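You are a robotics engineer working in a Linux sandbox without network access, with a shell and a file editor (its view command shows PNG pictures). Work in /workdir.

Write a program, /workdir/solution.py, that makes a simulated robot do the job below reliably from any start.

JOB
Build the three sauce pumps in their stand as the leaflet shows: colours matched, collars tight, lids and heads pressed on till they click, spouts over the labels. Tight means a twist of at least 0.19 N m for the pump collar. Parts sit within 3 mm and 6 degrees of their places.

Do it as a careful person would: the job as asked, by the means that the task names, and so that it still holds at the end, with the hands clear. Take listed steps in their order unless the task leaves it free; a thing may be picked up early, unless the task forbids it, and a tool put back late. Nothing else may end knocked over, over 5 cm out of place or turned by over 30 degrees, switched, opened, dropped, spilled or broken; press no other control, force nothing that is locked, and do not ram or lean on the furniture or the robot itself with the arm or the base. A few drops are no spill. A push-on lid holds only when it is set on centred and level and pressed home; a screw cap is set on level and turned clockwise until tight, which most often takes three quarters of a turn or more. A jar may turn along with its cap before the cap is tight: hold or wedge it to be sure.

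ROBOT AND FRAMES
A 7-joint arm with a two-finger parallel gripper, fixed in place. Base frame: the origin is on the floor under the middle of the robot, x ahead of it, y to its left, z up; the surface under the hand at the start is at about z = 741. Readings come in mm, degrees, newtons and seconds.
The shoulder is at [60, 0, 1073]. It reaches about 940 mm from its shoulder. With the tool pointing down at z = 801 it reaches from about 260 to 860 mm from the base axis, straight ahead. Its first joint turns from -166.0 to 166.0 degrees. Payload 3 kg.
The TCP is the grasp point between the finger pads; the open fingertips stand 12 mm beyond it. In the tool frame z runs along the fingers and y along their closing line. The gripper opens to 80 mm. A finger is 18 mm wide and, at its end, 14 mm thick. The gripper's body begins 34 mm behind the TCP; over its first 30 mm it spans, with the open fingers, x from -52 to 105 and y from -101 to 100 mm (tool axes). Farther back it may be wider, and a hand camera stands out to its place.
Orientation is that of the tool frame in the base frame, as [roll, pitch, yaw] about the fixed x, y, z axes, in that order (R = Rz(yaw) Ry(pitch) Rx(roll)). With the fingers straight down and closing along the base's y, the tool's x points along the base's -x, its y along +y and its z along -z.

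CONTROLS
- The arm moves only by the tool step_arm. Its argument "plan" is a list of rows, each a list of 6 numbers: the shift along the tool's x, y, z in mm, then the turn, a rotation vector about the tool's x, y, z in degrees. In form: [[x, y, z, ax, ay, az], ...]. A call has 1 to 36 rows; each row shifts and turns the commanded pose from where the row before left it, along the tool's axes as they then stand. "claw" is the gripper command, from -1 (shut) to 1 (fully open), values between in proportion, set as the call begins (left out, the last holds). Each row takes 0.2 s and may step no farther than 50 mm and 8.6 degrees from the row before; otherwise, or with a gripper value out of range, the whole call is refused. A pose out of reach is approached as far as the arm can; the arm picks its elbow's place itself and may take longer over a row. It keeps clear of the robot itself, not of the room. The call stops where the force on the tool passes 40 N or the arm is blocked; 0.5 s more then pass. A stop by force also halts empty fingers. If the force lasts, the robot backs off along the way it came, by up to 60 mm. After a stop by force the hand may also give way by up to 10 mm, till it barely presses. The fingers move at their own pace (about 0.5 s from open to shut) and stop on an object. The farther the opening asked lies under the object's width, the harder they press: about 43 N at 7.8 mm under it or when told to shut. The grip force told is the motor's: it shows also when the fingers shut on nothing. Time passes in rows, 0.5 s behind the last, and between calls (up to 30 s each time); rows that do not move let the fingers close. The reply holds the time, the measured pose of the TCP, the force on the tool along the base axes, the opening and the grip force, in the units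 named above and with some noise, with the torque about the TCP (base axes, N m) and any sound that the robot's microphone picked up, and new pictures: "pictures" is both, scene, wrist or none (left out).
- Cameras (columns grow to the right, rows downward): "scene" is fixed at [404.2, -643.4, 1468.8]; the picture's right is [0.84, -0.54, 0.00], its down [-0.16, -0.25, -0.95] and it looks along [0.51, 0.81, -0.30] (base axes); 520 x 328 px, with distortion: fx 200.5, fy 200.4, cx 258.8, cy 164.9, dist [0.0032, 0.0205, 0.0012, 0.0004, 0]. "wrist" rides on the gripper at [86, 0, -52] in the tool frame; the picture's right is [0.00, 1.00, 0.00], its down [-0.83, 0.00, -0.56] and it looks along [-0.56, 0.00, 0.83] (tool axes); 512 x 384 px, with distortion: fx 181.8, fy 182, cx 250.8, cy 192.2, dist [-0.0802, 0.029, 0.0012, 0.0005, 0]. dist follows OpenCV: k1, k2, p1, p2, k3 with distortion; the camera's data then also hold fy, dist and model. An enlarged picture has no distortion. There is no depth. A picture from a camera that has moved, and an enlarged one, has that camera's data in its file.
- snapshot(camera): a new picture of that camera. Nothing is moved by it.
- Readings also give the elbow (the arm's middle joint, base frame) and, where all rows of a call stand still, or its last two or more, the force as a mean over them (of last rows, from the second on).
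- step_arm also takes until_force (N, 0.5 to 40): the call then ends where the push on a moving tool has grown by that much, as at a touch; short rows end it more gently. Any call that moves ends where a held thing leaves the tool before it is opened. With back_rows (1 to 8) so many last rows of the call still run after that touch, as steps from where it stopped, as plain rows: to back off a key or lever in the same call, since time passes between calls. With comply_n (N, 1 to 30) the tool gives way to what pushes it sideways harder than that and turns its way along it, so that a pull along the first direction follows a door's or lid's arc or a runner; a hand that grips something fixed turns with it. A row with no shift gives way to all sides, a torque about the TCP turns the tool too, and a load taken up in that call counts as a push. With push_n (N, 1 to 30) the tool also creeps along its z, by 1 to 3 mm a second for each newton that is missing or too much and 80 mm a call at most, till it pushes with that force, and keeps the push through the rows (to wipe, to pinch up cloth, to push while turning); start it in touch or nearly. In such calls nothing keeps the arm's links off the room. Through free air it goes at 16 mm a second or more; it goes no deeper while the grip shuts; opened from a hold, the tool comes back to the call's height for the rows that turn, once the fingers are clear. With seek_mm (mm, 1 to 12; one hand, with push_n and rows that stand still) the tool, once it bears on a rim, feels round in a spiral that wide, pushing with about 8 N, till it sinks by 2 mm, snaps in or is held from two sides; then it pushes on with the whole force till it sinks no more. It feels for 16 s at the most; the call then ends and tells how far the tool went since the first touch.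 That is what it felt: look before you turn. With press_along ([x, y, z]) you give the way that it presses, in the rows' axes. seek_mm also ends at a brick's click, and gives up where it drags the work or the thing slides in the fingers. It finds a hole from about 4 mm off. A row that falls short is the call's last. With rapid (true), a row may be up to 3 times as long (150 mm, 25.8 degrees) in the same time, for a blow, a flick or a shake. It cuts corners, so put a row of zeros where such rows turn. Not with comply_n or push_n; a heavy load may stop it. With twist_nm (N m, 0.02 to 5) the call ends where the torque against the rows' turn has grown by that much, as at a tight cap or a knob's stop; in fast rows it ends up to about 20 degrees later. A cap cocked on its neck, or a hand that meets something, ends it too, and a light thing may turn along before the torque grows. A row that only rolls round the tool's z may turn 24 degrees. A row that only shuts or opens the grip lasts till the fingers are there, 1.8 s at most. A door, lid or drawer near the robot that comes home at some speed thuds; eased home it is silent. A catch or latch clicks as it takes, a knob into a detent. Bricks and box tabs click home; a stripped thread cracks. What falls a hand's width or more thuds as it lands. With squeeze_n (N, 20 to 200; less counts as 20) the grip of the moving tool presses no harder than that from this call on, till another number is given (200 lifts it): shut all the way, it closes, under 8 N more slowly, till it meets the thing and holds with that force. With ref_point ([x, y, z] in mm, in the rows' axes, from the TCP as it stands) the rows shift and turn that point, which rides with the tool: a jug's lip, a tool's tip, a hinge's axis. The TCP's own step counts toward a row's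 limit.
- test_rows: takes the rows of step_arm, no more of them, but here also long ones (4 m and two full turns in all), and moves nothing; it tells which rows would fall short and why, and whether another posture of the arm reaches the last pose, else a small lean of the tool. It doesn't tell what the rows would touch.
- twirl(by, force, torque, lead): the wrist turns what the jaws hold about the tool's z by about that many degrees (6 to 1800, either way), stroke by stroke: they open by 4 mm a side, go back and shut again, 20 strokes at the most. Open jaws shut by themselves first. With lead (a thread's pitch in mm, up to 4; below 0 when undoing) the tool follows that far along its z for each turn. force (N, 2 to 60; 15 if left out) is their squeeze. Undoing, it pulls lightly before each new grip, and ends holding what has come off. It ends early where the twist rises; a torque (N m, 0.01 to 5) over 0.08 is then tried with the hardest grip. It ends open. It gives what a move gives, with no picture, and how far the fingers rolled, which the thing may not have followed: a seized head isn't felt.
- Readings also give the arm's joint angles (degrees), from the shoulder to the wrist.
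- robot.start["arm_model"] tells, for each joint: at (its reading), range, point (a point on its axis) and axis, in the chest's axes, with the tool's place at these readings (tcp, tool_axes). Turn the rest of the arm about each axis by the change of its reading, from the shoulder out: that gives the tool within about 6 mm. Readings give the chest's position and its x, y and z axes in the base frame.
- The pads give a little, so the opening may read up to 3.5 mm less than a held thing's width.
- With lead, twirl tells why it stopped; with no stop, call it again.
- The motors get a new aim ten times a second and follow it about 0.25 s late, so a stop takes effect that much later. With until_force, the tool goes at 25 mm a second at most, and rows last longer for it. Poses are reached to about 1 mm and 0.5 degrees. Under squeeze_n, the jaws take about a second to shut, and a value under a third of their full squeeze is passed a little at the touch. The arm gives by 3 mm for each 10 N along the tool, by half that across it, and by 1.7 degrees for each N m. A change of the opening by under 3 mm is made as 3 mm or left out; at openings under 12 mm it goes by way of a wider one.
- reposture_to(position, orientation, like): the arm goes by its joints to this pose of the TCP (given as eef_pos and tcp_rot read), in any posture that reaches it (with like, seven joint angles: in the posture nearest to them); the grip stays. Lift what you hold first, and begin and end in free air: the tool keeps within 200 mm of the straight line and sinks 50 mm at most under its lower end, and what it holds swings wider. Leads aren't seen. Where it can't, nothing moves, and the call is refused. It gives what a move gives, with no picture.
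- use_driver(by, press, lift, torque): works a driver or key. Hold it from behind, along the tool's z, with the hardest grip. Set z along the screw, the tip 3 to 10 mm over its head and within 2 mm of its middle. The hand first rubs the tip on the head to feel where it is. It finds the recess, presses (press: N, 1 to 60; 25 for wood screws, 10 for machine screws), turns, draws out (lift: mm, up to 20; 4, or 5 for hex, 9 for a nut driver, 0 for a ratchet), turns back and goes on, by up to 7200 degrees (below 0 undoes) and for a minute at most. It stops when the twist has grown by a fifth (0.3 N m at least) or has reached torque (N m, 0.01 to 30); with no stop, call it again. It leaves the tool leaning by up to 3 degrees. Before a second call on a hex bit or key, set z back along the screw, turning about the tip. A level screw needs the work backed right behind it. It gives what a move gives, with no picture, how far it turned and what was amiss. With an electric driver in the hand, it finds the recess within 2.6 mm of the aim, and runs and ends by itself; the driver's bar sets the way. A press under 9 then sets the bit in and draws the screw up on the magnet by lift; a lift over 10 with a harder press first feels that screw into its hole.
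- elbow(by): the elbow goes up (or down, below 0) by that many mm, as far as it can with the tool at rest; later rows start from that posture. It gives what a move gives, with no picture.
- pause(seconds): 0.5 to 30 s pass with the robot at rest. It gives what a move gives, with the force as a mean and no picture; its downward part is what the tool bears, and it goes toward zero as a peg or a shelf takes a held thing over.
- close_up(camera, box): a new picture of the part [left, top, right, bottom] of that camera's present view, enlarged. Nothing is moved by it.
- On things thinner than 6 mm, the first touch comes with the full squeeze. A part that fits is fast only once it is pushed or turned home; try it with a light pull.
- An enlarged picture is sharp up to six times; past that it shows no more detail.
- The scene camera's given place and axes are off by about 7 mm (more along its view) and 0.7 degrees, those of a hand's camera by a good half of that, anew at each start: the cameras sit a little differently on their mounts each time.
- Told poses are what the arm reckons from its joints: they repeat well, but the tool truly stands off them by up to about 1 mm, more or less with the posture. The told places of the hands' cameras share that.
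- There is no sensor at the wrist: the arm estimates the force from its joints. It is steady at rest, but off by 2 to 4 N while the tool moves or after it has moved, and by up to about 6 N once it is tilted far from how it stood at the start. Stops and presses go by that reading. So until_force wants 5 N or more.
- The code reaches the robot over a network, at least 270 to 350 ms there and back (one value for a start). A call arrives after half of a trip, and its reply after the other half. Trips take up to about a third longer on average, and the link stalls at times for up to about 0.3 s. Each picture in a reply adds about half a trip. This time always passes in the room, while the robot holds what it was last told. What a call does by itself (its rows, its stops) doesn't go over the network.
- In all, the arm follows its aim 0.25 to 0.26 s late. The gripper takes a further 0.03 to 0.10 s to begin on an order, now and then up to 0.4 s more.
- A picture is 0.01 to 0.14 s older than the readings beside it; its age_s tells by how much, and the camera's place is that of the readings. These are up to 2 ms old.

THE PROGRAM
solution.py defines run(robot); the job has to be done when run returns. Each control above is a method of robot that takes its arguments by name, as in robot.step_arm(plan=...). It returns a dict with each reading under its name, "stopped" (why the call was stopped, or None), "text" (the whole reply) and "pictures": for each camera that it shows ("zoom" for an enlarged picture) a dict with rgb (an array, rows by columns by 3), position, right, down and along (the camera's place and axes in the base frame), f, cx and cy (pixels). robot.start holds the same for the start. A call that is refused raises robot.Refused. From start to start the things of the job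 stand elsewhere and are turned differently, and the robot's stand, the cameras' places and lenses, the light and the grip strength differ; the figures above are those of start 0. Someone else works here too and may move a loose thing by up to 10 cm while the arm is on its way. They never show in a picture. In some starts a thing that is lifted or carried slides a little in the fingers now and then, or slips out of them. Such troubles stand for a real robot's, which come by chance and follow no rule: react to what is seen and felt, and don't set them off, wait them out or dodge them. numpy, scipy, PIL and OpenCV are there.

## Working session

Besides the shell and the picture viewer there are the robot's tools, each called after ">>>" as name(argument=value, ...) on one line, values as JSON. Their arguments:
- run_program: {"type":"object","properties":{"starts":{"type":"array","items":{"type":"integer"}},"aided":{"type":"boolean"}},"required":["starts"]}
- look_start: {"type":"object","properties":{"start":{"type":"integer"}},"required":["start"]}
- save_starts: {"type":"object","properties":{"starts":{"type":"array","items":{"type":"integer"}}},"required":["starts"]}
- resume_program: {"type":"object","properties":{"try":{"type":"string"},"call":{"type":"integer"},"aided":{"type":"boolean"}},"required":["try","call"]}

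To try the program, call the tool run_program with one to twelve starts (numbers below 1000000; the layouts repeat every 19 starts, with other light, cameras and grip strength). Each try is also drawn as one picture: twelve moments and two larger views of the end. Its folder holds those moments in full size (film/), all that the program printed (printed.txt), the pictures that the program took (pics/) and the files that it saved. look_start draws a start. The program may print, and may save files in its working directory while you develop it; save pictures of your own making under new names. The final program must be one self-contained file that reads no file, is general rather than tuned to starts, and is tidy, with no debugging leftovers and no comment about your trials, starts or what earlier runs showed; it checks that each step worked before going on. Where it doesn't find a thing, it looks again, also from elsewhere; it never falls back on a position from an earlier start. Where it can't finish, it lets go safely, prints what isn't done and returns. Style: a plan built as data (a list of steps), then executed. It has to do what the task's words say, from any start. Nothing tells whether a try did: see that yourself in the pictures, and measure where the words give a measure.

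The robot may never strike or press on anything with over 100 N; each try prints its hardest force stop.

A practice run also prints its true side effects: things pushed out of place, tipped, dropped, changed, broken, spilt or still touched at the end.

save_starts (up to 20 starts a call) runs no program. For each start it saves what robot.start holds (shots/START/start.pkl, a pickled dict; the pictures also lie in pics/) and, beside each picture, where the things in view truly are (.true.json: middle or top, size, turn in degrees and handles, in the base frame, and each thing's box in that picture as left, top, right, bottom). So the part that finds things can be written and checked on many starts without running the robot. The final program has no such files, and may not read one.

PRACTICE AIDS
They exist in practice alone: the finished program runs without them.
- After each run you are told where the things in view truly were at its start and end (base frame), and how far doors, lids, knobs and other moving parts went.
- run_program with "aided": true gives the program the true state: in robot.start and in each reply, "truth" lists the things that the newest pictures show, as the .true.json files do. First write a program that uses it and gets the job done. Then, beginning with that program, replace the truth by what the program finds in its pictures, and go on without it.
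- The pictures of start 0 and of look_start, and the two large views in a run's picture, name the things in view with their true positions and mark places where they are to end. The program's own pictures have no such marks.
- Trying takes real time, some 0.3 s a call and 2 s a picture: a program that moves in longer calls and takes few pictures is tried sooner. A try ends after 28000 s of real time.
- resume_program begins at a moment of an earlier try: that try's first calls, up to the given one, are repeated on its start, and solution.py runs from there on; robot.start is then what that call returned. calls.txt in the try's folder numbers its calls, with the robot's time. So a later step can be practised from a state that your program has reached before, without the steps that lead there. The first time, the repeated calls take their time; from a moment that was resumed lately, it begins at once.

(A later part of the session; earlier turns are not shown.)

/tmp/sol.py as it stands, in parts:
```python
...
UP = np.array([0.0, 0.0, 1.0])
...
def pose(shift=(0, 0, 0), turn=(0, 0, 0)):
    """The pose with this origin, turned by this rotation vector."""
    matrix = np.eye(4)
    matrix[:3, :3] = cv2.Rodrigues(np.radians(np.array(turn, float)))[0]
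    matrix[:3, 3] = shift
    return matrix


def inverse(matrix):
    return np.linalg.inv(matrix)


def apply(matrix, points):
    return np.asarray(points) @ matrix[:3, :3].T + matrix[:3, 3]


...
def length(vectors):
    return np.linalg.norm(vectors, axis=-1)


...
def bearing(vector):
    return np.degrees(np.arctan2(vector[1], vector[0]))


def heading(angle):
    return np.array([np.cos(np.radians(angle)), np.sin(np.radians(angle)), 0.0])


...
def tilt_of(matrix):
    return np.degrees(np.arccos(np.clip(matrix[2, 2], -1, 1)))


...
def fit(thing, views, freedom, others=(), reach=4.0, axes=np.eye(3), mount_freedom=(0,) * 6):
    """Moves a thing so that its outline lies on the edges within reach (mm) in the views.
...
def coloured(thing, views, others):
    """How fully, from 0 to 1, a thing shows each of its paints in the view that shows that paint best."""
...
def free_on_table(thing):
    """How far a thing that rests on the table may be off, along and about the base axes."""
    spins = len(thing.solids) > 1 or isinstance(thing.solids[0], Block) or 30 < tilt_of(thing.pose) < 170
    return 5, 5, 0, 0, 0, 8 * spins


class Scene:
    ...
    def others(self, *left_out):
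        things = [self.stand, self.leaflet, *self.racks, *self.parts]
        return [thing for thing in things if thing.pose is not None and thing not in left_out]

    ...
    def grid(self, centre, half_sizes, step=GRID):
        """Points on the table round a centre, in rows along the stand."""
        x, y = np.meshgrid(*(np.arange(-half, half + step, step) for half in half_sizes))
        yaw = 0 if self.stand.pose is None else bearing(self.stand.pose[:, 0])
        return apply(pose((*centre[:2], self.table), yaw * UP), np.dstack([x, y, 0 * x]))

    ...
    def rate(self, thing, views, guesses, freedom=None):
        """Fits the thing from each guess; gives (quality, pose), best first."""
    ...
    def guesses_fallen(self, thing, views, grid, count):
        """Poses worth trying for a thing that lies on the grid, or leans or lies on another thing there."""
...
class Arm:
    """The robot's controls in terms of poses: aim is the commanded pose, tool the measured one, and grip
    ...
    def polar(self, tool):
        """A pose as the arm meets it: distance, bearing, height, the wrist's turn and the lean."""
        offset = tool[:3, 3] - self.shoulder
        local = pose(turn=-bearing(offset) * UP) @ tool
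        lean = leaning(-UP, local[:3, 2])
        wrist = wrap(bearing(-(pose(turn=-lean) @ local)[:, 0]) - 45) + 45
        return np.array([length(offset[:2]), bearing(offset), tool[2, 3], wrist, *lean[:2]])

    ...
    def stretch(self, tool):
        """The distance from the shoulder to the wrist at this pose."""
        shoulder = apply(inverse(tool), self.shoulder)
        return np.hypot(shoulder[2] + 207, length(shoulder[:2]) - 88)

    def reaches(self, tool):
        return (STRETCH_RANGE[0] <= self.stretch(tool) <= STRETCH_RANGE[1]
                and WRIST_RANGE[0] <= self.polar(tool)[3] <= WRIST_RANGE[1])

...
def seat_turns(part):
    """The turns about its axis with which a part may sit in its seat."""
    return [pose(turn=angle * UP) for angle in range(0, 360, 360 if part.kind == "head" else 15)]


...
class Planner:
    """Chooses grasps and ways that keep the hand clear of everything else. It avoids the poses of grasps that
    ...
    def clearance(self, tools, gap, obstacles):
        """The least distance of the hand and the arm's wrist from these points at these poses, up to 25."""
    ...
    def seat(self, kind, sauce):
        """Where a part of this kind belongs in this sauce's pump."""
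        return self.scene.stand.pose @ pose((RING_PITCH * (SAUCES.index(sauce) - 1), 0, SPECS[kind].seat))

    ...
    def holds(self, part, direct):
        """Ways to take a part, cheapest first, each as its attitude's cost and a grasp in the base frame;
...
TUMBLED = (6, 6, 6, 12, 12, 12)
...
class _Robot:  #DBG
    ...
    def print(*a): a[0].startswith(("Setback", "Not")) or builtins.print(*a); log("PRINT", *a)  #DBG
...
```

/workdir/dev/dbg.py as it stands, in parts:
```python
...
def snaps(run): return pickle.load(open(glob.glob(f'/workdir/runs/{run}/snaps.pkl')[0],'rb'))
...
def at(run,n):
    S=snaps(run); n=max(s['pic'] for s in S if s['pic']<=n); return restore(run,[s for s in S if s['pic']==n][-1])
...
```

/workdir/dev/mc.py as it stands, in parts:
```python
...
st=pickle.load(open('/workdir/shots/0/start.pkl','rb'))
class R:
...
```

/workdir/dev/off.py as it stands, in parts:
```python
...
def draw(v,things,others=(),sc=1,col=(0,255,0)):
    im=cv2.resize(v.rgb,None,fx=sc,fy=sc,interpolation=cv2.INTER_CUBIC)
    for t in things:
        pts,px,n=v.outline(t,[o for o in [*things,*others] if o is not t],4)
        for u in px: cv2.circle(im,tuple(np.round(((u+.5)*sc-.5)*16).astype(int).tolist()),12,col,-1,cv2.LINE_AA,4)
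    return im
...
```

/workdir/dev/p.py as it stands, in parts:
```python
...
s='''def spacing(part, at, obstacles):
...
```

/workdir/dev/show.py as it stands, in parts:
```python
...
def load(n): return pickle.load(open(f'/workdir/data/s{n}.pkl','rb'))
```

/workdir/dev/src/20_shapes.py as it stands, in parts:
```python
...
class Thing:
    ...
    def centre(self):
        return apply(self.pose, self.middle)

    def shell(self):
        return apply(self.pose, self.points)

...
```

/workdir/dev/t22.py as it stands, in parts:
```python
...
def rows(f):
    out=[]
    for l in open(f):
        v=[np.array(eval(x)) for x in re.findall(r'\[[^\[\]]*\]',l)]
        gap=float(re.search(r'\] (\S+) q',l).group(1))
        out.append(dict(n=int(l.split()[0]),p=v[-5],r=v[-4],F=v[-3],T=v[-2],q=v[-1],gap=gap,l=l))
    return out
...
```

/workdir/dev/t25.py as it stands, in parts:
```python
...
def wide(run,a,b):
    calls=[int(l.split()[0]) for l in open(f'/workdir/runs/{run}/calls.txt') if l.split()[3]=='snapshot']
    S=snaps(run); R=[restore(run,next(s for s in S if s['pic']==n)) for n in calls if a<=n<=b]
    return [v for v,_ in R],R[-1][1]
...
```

```bash
cd /workdir/runs && sed -n '496,513p' 027_start12/log.txt | cut -c1-200; grep -E "^(1001|1002|1003|1004|1005) " 027_start12/moves.txt | cut -c1-200; cd ../dev; python dbg.py 027_start12 998 1000 -1000
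```

```text
 985 verify 0.32 0.15 [519.4 247.7 760.4] 0.00
 986 verify 0.28 0.11 [517.6 256.7 760.4] 0.00
 987 verify 0.28 0.19 [515.1 245.0 760.4] 180.00
 988    > elbow ['out of reach, approached as far as the arm can: row 1'] 79.80
 991 verify 0.95 0.76 [516.2 263.4 761.1] 80.28
 992 verify 0.87 0.00 [489.0 429.7 760.2] 59.53
 993 verify 0.82 0.76 [516.0 263.4 761.4] 76.91
 994 verify 0.79 0.00 [492.4 419.9 768.6] 63.14
 995 verify 0.78 0.77 [516.0 263.5 761.7] 76.19
 995 grasp 82.35 0.79 1 [547.9 31.4 768.5 36.5 -9.6 -7.1]
 998 confirm True [496.5 246.6 761.2] [-0.46 0.14] 76.19
 998       true mustard pump head [515.0, 264.0] [738.0, 782.0] yaw 67.00 tilt 90
1000 confirm True [498.7 245.7 761.2] [2.2 -0.9] 76.19
1000       true mustard pump head [515.0, 264.0] [738.0, 782.0] yaw 67.00 tilt 90
1003    > step_arm ['stopped in row 1: the force on the tool passed its limit at 140 N (the readings are from after the stop); the '] 1.90
1003 closed 1.90 [0.2 0.3 3.4]
1005 PRINT Setback: the fingers missed the mustard head
1006 grasp 81.89 3.14 1 [547.8 31.5 768.5 39.9 -9.2 -7.7]
1001 step_arm 1 {'claw': -0.30000000000000004} 2429.9 [520.0, 288.2, 804.9] [-168.2, 0.0, -108.6] F[-2.2, 0.1, 1.0] T[-0.02, -0.6, -0.09] 27.7 q[49.8, 26.2, -16.3, 132.6, -9.2, 15.4, -27.2]
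1002 step_arm 10 {'until_force': 7.0} 2432.7 [528.1, 286.1, 767.9] [-167.7, -0.2, -108.6] F[-1.7, 0.6, 2.1] T[0.11, -0.32, 0.24] 27.7 q[48.5, 32.5, -15.5, 130.0, -8.9, 11.5, -26.9]
1003 step_arm 1 {'claw': -1.0} 2433.8 [530.0, 287.0, 772.3] [-167.5, 0.4, -108.5] F[0.2, 0.3, 3.4] T[0.11, -0.15, 0.22] 1.9 q[48.3, 32.0, -15.4, 130.1, -8.9, 11.3, -27.1]
1004 step_arm 1 {'claw': -0.30000000000000004} 2435.1 [529.8, 286.9, 772.1] [-167.5, 0.4, -108.5] F[0.2, 1.2, 1.9] T[-0.04, -0.13, 0.26] 27.7 q[48.3, 32.0, -15.5, 130.1, -8.9, 11.2, -27.1]
1005 step_arm 4 {} 2436.7 [521.7, 288.6, 809.2] [-167.5, 0.4, -108.5] F[-0.6, -1.2, 1.9] T[0.29, -0.29, 0.19] 27.7 q[50.1, 25.8, -16.8, 132.8, -10.2, 14.9, -26.4]
```

View /workdir/v/a.png

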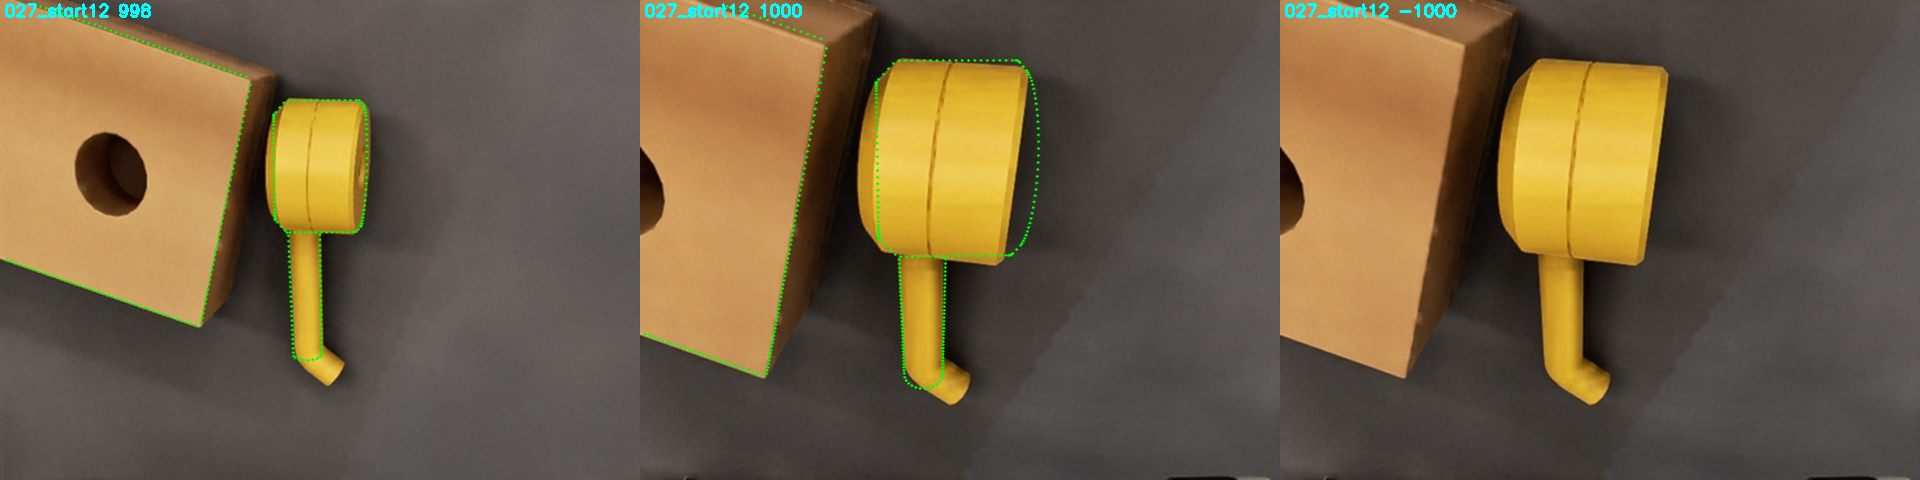

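```bash
cd /workdir/runs && echo "== 2 head"; awk '$1>=790 && $1<=935' 027_start2/log.txt | grep -v "verify 0.[0-6]\|> elbow\|true.*\(lid\|jar\|collar\|barrel\|plunger\)" | cut -c1-130 | head -60
```

```text
== 2 head
 790 PRINT FAULT drop tomato head 2 [267.9 354.3 843.4]
 791    > step_arm ['heard: thud'] 41.70
 792 PRINT Setback: the held thing left the tool
 796 verify 0.96 0.94 [208.2 302.7 748.7] 180.00
 797 verify 0.90 0.93 [208.8 302.5 748.7] 0.00
 797 grasp 73.60 20.22 1 [337.4 63.9 754.1 -99.5 41.4 -7.0]
 801 confirm True [221.8 321.1 759.7] [0.00 -0.21] 180.00
 804 confirm True [221.7 321.2 759.7] [-0.14 0.11] 180.00
 804       true tomato pump head [208.0, 302.0] [738.0, 760.0] yaw 144.00 tilt 180
 807 closed 74.80 [1.2 1.4 0.00]
 809 grip 1 0.91 [3.4 22.6 -2.2] [-0.27 -0.12 0.27] [-0.89 -0.94 -0.86]
 809 spot [218.6 623.8 762.5] 106.00 [665.8 75.2 762.4 64.0 28.0 -14.0]
 813 grip 132 0.88 [3.0 22.7 -1.9] [-0.41 0.09 0.38] [0.33 -0.32 0.34]
 839 verify 0.85 0.94 [238.6 646.6 749.9] 88.26
 840 verify 0.76 0.25 [237.4 646.8 749.2] 89.28
 840 PRINT Setback: the tomato head needs a new grip
 841 grasp 37.35 25.00 1 [649.4 75.2 752.6 -20.8 0.0 -0.0]
 844 confirm True [234.3 621.7 752.2] [-0.02 0.17] 88.26
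 844       true tomato pump head [239.0, 646.0] [727.0, 770.0] yaw -126.00 tilt 90
 846 confirm True [234.3 621.8 752.2] [0.04 0.15] 88.26
 846       true tomato pump head [239.0, 646.0] [727.0, 770.0] yaw -126.00 tilt 90
 849 closed 22.00 [1.6 0.2 1.3]
 851 grip 1 0.95 [-5.3 -10.8 0.2] [-5.7 -1.2 0.6] [-0.3 1.8 -0.2]
 851 spot [230.5 625.7 752.5] 90.00 [642.1 75.7 752.6 5.9 -0.3 -0.0]
 854 grip 1 0.97 [-4.4 -11.0 -0.4] [0.94 -0.21 -0.60] [0.29 0.12 0.40]
 877 verify 0.82 0.96 [223.7 649.6 749.4] 89.10
 878 verify 0.78 0.37 [221.4 649.2 747.6] 91.53
 878 PRINT Setback: the tomato head needs a new grip
 879 grasp 36.93 25.00 1 [647.2 75.6 751.8 7.5 -0.0 0.0]
 882 confirm True [232.0 625.7 751.6] [0.06 0.24] 89.10
 882       true tomato pump head [224.0, 649.0] [727.0, 770.0] yaw -98.00 tilt 90
 884 confirm True [232.1 626.4 751.6] [0.06 0.74] 89.10
 884       true tomato pump head [224.0, 649.0] [727.0, 770.0] yaw -98.00 tilt 90
 887 closed 22.10 [0.50 1.4 0.60]
 889 grip 1 0.95 [-0.4 -10.9 -1.2] [0.31 0.06 -1.0] [-0.3 4.1 -0.3]
 889 spot [230.1 625.5 752.5] 90.00 [647.0 75.8 751.2 4.7 -0.2 -0.0]
 892 grip 1 0.99 [-0.6 -11.0 -1.1] [-0.21 -0.08 0.15] [0.3 2.1 -0.1]
 914 verify 0.86 0.91 [223.5 649.9 748.7] 92.11
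 915 verify 0.75 0.53 [223.1 650.2 749.9] 93.57
 915 PRINT Setback: the tomato head needs a new grip
 916 grasp 39.04 25.00 1 [647.5 75.7 751.9 4.3 0.0 -0.0]
 919 confirm True [230.9 625.7 752.3] [0.64 0.17] 92.11
 919       true tomato pump head [223.0, 649.0] [727.0, 770.0] yaw -100.00 tilt 90
 921 confirm True [230.7 626.2 752.3] [-0.20 0.45] 92.11
 921       true tomato pump head [223.0, 649.0] [727.0, 770.0] yaw -100.00 tilt 90
 924 closed 22.30 [-0.10 0.90 -0.30]
 926 grip 1 0.97 [1.8 -10.9 -2.6] [0.74 1.1 -1.4] [-0.8 4.0 1.5]
 926 spot [229.4 625.3 753.9] 90.00 [648.9 75.8 751.2 4.2 -0.9 -0.1]
 929 grip 1 0.97 [1.6 -10.9 -2.6] [-0.25 -0.01 -0.01] [0.13 0.00 -1.0]
```

```bash
cd /workdir/runs && echo "== 9 head"; awk '$1>=547 && $1<=575' 027_start9/log.txt | grep -v "> elbow\|true.*\(lid\|jar\|collar\|barrel\|plunger\)" | cut -c1-130 | head -20; echo "== 9 jar"; awk '($1>=57 && $1<=70) || ($1>=140 && $1<=200)' 027_start9/log.txt | grep -v "verify 0.[0-5]\|> elbow\|true.*\(lid\|head\|collar\|barrel\|plunger\)" | cut -c1-140 | head -40
```

```text
== 9 head
 547 PRINT FAULT drop mustard head 5 [444.0 309.8 931.9]
 548    > step_arm ['heard: thud'] 40.70
 549 PRINT Setback: the held thing left the tool
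 553 verify 0.93 0.93 [487.3 358.7 750.2] 180.00
 554 verify 0.85 0.95 [487.3 359.6 750.2] 0.00
 554 grasp 15.72 7.46 1 [535.9 39.6 754.2 0.4 0.0 -0.0]
 558 confirm True [472.7 342.1 739.2] [0.10 0.25] 0.00
 558       true mustard pump head [487.0, 358.0] [739.0, 762.0] yaw -41.00 tilt 180
 560 confirm True [472.9 342.7 739.2] [0.20 0.62] 0.00
 560       true mustard pump head [487.0, 358.0] [739.0, 762.0] yaw -41.00 tilt 180
 563 closed 29.40 [0.00 0.50 0.80]
 565 grip 132 0.73 [3.3 -0.0 12.4] [3.0 -1.1 -2.2] [0.5 7.4 -0.5]
 567 grip 132 0.87 [3.2 0.1 12.5] [-0.15 0.18 0.08] [-0.42 0.39 0.37]
 567 pump mustard lid 0.74 [-1.6 -2.1 1.1] 94.70
 567 pump plunger 0.79 [-0.20 0.58 0.12] 71.46 0.75
 567 pump collar 0.91 [-0.42 -0.26 -1.1] 107.84 0.05
 567       true mustard pump head [529.0, 429.0] [928.0, 959.0] yaw 128.00 tilt 173
 570 lower 0 0 True [1.0 -0.5 17.7] [-1.6 -0.1 2.6]
 573 lower 1 0 True [0.9 0.2 17.8] [-0.2 1.5 1.0]
== 9 jar
  57 PRINT FAULT drop barbecue jar 6 [619.8 432.5 872.5]
  59 PRINT Setback: the held thing left the tool
  69 verify 0.93 0.97 [578.1 649.8 777.6] 90.13
  70 PRINT Setback: there is no room to grip the barbecue jar
 142 closed 3.60 [-1.2 -0.4 1.8]
 144 grip 1 0.97 [0.1 -35.0 82.0] [0.08 -0.45 -0.36] [-0.32 0.14 -0.00]
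 146 grip 1 0.96 [0.1 -34.9 82.1] [-0.04 0.16 0.09] [-0.13 -0.01 0.00]
 146 pump stand 0.94 [0.01 -0.09 0.00] 0.00
 146       true mustard jar [546.0, 441.0] [811.0, 907.0] yaw 111.00 tilt 0
 149 lower 0 0 True [1.3 0.2 5.4] [-1.8 0.1 2.9]
 152 seat 0.88 [0.75 -0.10 0.69] 0.16
 152       true mustard jar [547.0, 441.0] [745.0, 840.0] yaw 111.00 tilt 0
 152 STEP install barbecue jar barbecue
 161 verify 0.97 0.95 [577.6 650.3 777.3] 90.15
 162 grasp 46.44 25.00 1 [794.1 52.1 783.4 164.6 11.6 -3.2]
 165 confirm True [540.9 622.7 777.4] [0.36 0.05] 90.15
 165       true barbecue jar [579.0, 651.0] [724.0, 829.0] yaw -53.00 tilt 90
 167 confirm True [541.0 622.3 777.4] [0.13 -0.40] 90.15
 167       true barbecue jar [579.0, 651.0] [724.0, 829.0] yaw -53.00 tilt 90
 170 closed 75.20 [-1.6 1.5 1.3]
 172 grip 12 0.89 [-8.6 0.1 7.3] [-0.75 -0.09 0.82] [-0.67 0.06 0.09]
 172 spot [758.3 18.1 777.4] 90.00 [690.1 1.5 784.8 -5.1 0.0 0.3]
 175 grip 44 0.85 [-8.5 0.1 7.3] [0.08 -0.00 -0.01] [-0.03 0.07 0.02]
 189 verify 0.98 0.94 [711.5 30.9 778.2] 89.92
 190 PRINT Setback: the barbecue jar needs a new grip
 191 grasp 22.85 24.37 1 [612.8 -0.2 781.1 176.8 -2.3 -41.9]
 194 confirm True [757.8 28.1 778.1] [0.11 -0.08] 89.92
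 195    > step_arm ['out of reach, approached as far as the arm can: row 3 (row 3: joint 6 at its end (1 is at the shoulder); short'] 80.00
 196 confirm True [757.5 28.0 778.1] [-0.31 -0.09] 89.92
 197 PRINT Setback: the arm fell short of its aim
 198 grasp 30.85 24.58 1 [612.6 -0.2 781.1 176.9 -2.3 -41.9]
```

```bash
cd /workdir/dev && cat > q.py <<'E'
from mc import *
import re
print(st['arm_model']['range']); print(np.array(st['arm_model']['point']).round())
arm=Arm(R()); rows=[]
for f in glob.glob('/workdir/runs/02[67]_*/moves.txt'):
    for l in open(f):
        m=re.findall(r'\[([^\]]*)\]',l); p,r,q=[np.array(m[i].split(','),float) for i in (-5,-4,-1)]
        T=pose(p); T[:3,:3]=Rotation.from_euler('xyz',r,degrees=True).as_matrix(); rows.append((T,q))
Q=np.array([q for _,q in rows]); print(Q.min(0),Q.max(0))
def bend(T):
    S=arm.shoulder; loc=apply(inverse(T),S); W=apply(T,88*heading(bearing(loc))-207*UP); d=W-S; s=length(d); out=heading(bearing(d))
    fore=np.degrees(np.arctan2(-d[2],d@out)+np.arccos(np.clip((393**2+s*s-327**2)/(2*393*s),-1,1)))-12
    return np.degrees(np.arctan2(-T[2,2],T[:3,2]@out))-fore
B=np.array([bend(T) for T,_ in rows])
for i in np.argsort(Q[:,5])[:400:25]: print(round(B[i]),Q[i].round(),arm.polar(rows[i][0]).round())
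print([(round(B[i]),Q[i][[2,4,5]].round().tolist()) for i in np.argsort(B)[:200:20]])
E
python q.py; grep -h "at its end" ../runs/02[5-7]_*/log.txt | grep -o "joint . at its end" | sort | uniq -c
```

```text
[[-164.0, 164.0], [-99.0, 99.0], [-164.0, 164.0], [6.0, 174.0], [-164.0, 164.0], [-33.0, 179.0], [-209.0, 119.0]]
[[ 60.   0.   0.]
 [ 60.   0.   0.]
 [ 54.  -7. 316.]
 [106.  57. 318.]
 [332. 336. 158.]
 [332. 336. 158.]
 [387. 404.  51.]]
[ -66.1  -30.2  -60.1   24.5 -123.6  -33.2 -207.6] [162.4  82.9  84.9 172.3  76.1 123.7 109. ]
-9 [  19.   20.  -17.  152.    0.  -33. -172.] [524.   0. 881. 176.  -3. -42.]
-3 [ 46.  31. -15. 129. -21. -29.  20.] [651.  36. 900.   3.   2. -48.]
4 [-53.  33.  28. 138.  23. -21. -37.] [566. -28. 813.   8.   5. -31.]
12 [  86.   34.  -12.  127.  -35.  -12. -110.] [613.  80. 815. 143.  -1. -29.]
29 [ 58.  18.  -3. 157.  10.   5.  47.] [382.  53. 765. -54.  -0.  -0.]
30 [ 61.  21. -13. 152.  33.   9. -26.] [395.  41. 764.   1.   0.   0.]
35 [ 30.  22.  -3. 141.  14.  12. -28.] [492.  25. 793.  17.   2.  -6.]
37 [ 31.  23.   0. 143.   1.  13.  29.] [459.  31. 769. -30.   0.  -0.]
39 [ 51.   3. -23. 163.   3.  14.  28.] [357.  27. 826. -30.  -0.   0.]
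40 [ 45.   3. -20. 161.   3.  16.  38.] [370.  24. 830. -40.  -0.   0.]
40 [ 36.  27. -10. 137.  16.  17. -12.] [487.  23. 766.   0.   0.   0.]
41 [ 76.  18. -21. 146.  21.  18.  48.] [446.  51. 801. -63.   0.   0.]
43 [  19.   18.    9.  144.   -8.   19. -184.] [462.  30. 806. 190.   0.  -0.]
44 [ 56.  19.  -8. 129.   8.  20.  -9.] [584.  47. 882.   3.   0. -13.]
44 [ 84.  31.  -8. 129.  12.  21.  -8.] [530.  74. 763.  -1.  -0.   0.]
41 [ 42.  52.  32. 105.  16.  22. -92.] [666.  75. 762.  64.  28. -14.]
[(-12, [-12.0, -124.0, 26.0]), (-6, [-15.0, -19.0, -31.0]), (-1, [28.0, 21.0, -26.0]), (4, [-13.0, -16.0, -20.0]), (7, [23.0, -112.0, 6.0]), (12, [-12.0, -35.0, -12.0]), (22, [17.0, 72.0, 20.0]), (29, [23.0, -52.0, 12.0]), (34, [-8.0, 16.0, 10.0]), (35, [-16.0, -9.0, 12.0])]
      5 joint 6 at its end
```

```bash
cd /workdir/runs && echo "== 16 plunger"; awk '$1>=690 && $1<=830' 027_start16/log.txt | grep -v "verify\|confirm\|> elbow\|true.*\(lid\|jar\|collar\|barrel\|head\)" | cut -c1-120 | uniq -f1 | head -32; echo "== 4 jar";  awk '$1>=87 && $1<=135' 027_start4/log.txt | grep -v "verify 0.[0-5]\|> elbow\|true.*\(lid\|head\|collar\|barrel\|plunger\)" | cut -c1-120 | head -14
```

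```text
== 16 plunger
 690 PRINT FAULT drop plunger 6 [549.4 232.4 876.4]
 691    > step_arm ['heard: thud'] 23.90
 692 PRINT Setback: the held thing left the tool
 707 grasp 43.36 5.77 1 [493.6 24.9 755.4 16.5 1.7 -5.8]
 710       true pump plunger [488.0, 150.0] [739.0, 832.0] yaw -30.00 tilt 0
 710       true pump plunger [507.0, 206.0] [729.0, 786.0] yaw -27.00 tilt 68
 715 closed 11.80 [-0.5 -0.6 2.7]
 717 grip 9 0.89 [-38.5 0.8 22.7] [1.3 0.9 2.4] [-1.6 3.7 -0.2]
 717 spot [713.9 213.5 740.2] 78.00 [684.3 14.4 749.0 86.2 19.2 -1.4]
 720 grip 1 0.91 [-38.8 3.0 23.0] [-0.2 2.3 0.3] [-2.2 0.1 -0.0]
 743 PRINT Setback: the plunger needs a new grip
 744 grasp 15.10 25.00 1 [688.4 12.0 749.6 -93.7 41.9 -2.7]
 752 closed 10.80 [-0.6 -1.7 0.2]
 754 grip 6 0.88 [50.8 0.1 55.6] [0.13 -0.61 -0.77] [0.00 1.1 -0.01]
 754 spot [692.9 204.6 741.5] 90.00 [696.5 12.2 751.5 -62.3 35.4 18.6]
 757 grip 44 0.79 [50.7 0.1 55.7] [-0.14 -0.02 0.14] [-0.20 -0.21 0.00]
 779 PRINT Setback: the plunger needs a new grip
 780 grasp 14.35 25.00 1 [696.4 12.3 749.6 -63.0 37.4 19.0]
 788 closed 10.80 [-0.9 -2.4 2.4]
 790 grip 44 0.73 [49.1 0.4 55.9] [0.7 0.0 -1.8] [-0.63 0.90 0.01]
 790 spot [704.9 211.8 741.5] 90.00 [688.8 12.1 752.3 -78.8 39.6 7.8]
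 794 grip 44 0.80 [46.2 -0.8 61.6] [-2.9 -1.1 5.7] [0.99 -0.60 -0.09]
 813 PRINT Setback: the plunger needs a new grip
 814 grasp 14.60 25.00 1 [689.2 12.0 749.6 -80.7 41.4 6.8]
 822 closed 10.80 [-0.8 -2.9 0.6]
 824 grip 44 0.73 [49.0 -0.9 57.7] [-0.65 -0.21 0.99] [0.41 -0.95 0.07]
 825    > step_arm ['heard: thud', 'stopped in row 5: the held thing left the tool; the commanded pose is now the measur
 825 PRINT Setback: stopped in row 5: the held thing left the tool; the commanded pose is now the measured one
== 4 jar
  87 PRINT FAULT drop barbecue jar 8 [309.1 693.4 881.1]
  88    > step_arm ['heard: thud'] 16.20
  89 PRINT Setback: the held thing left the tool
  99 verify 0.96 0.97 [305.8 864.0 783.8] 90.04
  99 grasp 68.73 12.74 1 [860.9 73.4 788.2 24.4 -13.4 -26.5]
 102 confirm True [306.9 817.8 783.9] [-0.18 0.00] 90.04
 104 confirm False
 114 verify 0.96 0.97 [305.7 864.0 784.0] 90.01
 115 verify 0.61 0.00 [306.4 875.2 781.2] 99.11
 115 grasp 76.47 12.91 1 [860.9 73.4 788.4 24.4 -13.5 -26.5]
 118 confirm True [306.9 817.6 784.1] [-0.09 -0.26] 90.01
 120 confirm False
 130 verify 0.97 0.97 [305.6 864.0 784.0] 90.02
 131 grasp 84.40 12.97 1 [860.9 73.4 788.4 24.4 -13.5 -26.5]
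```

```bash
cd /workdir/dev && cat > q.py <<'E'
from dbg import *
from mc import R
v,sc=at('027_start16',756); s=[s for s in snaps('027_start16') if s['pic']==757][0]; grip=s['grip']
arm=Arm(R()); pl=Planner(arm,sc); arm.gap=11; arm.aim=s['aim']; part=sc.held; seat=pl.seat('plunger','tomato')
print(inverse(grip)[:3,3],tilt_of(grip))
obs=[t for t in sc.others(part) if not t.pump or length((t.pose-seat)[:2,3])>15]
for turn in seat_turns(part):
    T=seat@turn@inverse(grip)
    if arm.reaches(T): print(arm.polar(T).round(),round(arm.stretch(T)),min((round(pl.clearance([T],28,t.shell())),str(t)) for t in obs))
E
python q.py; python dbg.py 027_start4 104 027_start10 -600 027_start16 -64
```

```text
[ 0.3   9.94 74.69] 129.9869543927813
[681.  60. 880. -95. -50.   4.] 629 (25, 'barbecue head')
[678.  60. 880. -80. -49.  -9.] 584 (25, 'barbecue head')
[676.  60. 880. -65. -45. -21.] 543 (25, 'barbecue head')
[673.  60. 880. -50. -38. -32.] 509 (25, 'barbecue head')
[672.  60. 880. -34. -28. -41.] 486 (25, 'barbecue head')
[670.  59. 880. -19. -17. -47.] 475 (25, 'barbecue head')
[670.  59. 880.  -4.  -4. -50.] 472 (25, 'barbecue head')
[670.  59. 880.  11.   9. -49.] 473 (25, 'barbecue head')
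[671.  59. 880.  26.  22. -45.] 478 (25, 'barbecue head')
[672.  59. 880.  42.  33. -38.] 494 (25, 'barbecue head')
[674.  58. 880.  57.  42. -28.] 522 (25, 'barbecue head')
[676.  58. 880.  72.  47. -16.] 560 (25, 'barbecue head')
[679.  58. 880.  87.  50.  -3.] 603 (25, 'barbecue head')
[681.  58. 880. 102.  49.  10.] 648 (25, 'barbecue head')
[684.  58. 880. 117.  45.  22.] 691 (25, 'barbecue head')
```

View /workdir/v/a.png

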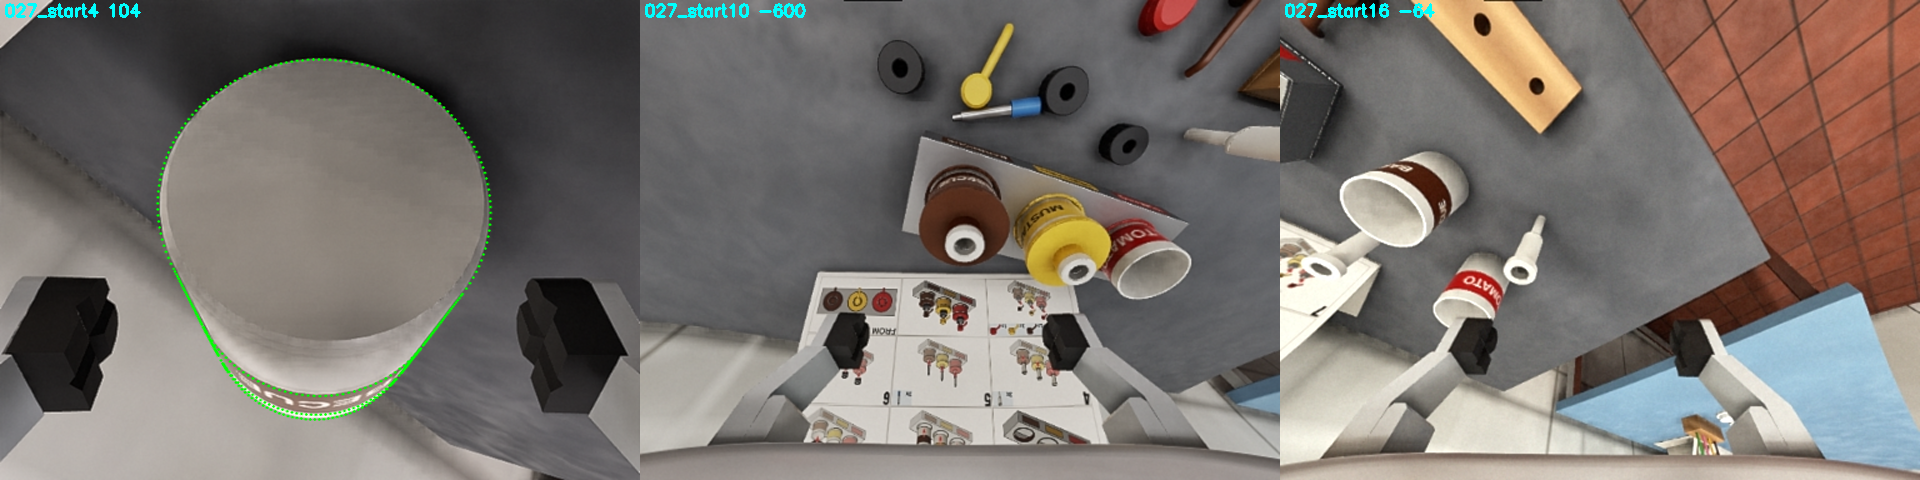

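```bash
cd /workdir/dev && awk '$1>=585 && $1<=650' ../runs/027_start10/log.txt | grep verify | sort -k4 -n -r | head -5; cat > q.py <<'E'
from dbg import *
from mc import R
R.start=pickle.load(open('/workdir/shots/1/start.pkl','rb'))
v,sc=at('027_start1',52); arm=Arm(R()); pl=Planner(arm,sc); print(arm.shoulder, sc.table)
part=sc.parts[0]; part.pose=pose((332.7,913.2,sc.table)); sol.STRETCH_RANGE=(205,760)
print(sorted((round(arm.stretch(g.way[0]),1),round(c),g.pinch.point,arm.polar(g.way[0]).round().tolist()) for c,g in pl.holds(part,False))[:3])
E
python q.py; N=$(awk '$1>=585 && $1<=650' ../runs/027_start10/log.txt | grep verify | sort -k4 -n -r | head -1 | awk '{print $1}'); cat > q.py <<E
from t27 import *
run='027_start10'; V,sc=wide(run,586,604); part=next(p for p in sc.parts if p.kind=='plunger' and p.pose is None)
true=np.array([490,181,756.]); G=[pose(true,a*UP)@pose(turn=(0,93,0))@pose(-part.middle) for a in range(0,360,15)]
v,_=at(run,$N); R=sc.rate(part,V,G); part.pose=R[0][1]; print(R[0][0],part.centre(),fit(part,[v],free_on_table(part)),fit(part,[v],(1,1,0,0,0,0),(),1),coloured(part,[v],()))
part2=copy.copy(part); part.pose=None
G=sc.guesses_fallen(part,V,sc.grid((555,256),(240,240),5),5); print([(round(q,2),apply(P,part.middle).round().tolist(),round(tilt_of(P))) for q,P in sc.rate(part,V,G,TUMBLED)[:4]])
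cv2.imwrite('/workdir/v/a.png',draw(v,[part2])[...,::-1])
E
python q.py
```

```text
 642 verify 0.71 0.50 [489.2 180.7 755.0] 90.61
 608 verify 0.57 0.45 [487.8 179.9 755.7] 90.12
 609 verify 0.52 0.43 [491.7 181.8 755.7] 89.45
 643 verify 0.55 0.38 [476.3 193.9 787.8] 31.61
 602 verify 0.36 0.32 [479.1 201.1 794.9] 180.00
[  60.1    -0.01 1073.1 ] 735.5992205626476
[(np.float64(731.9), 49, (0, 35, 82), [918.0, 73.0, 818.0, -90.0, -0.0, -42.0]), (np.float64(731.9), 49, (0, 35, 82), [918.0, 73.0, 818.0, 90.0, -0.0, -42.0]), (np.float64(733.5), 49, (0, 35, 82), [919.0, 73.0, 818.0, -80.0, 8.0, -41.0])]
0.55391586 [492.25 182.09 756.  ] 0.35264042 0.34982997 1.0
[(np.float32(0.52), [468.0, 217.0, 791.0], 25), (np.float32(0.5), [486.0, 179.0, 755.0], 92), (np.float32(0.48), [480.0, 177.0, 753.0], 94), (np.float32(0.46), [488.0, 185.0, 780.0], 56)]
```

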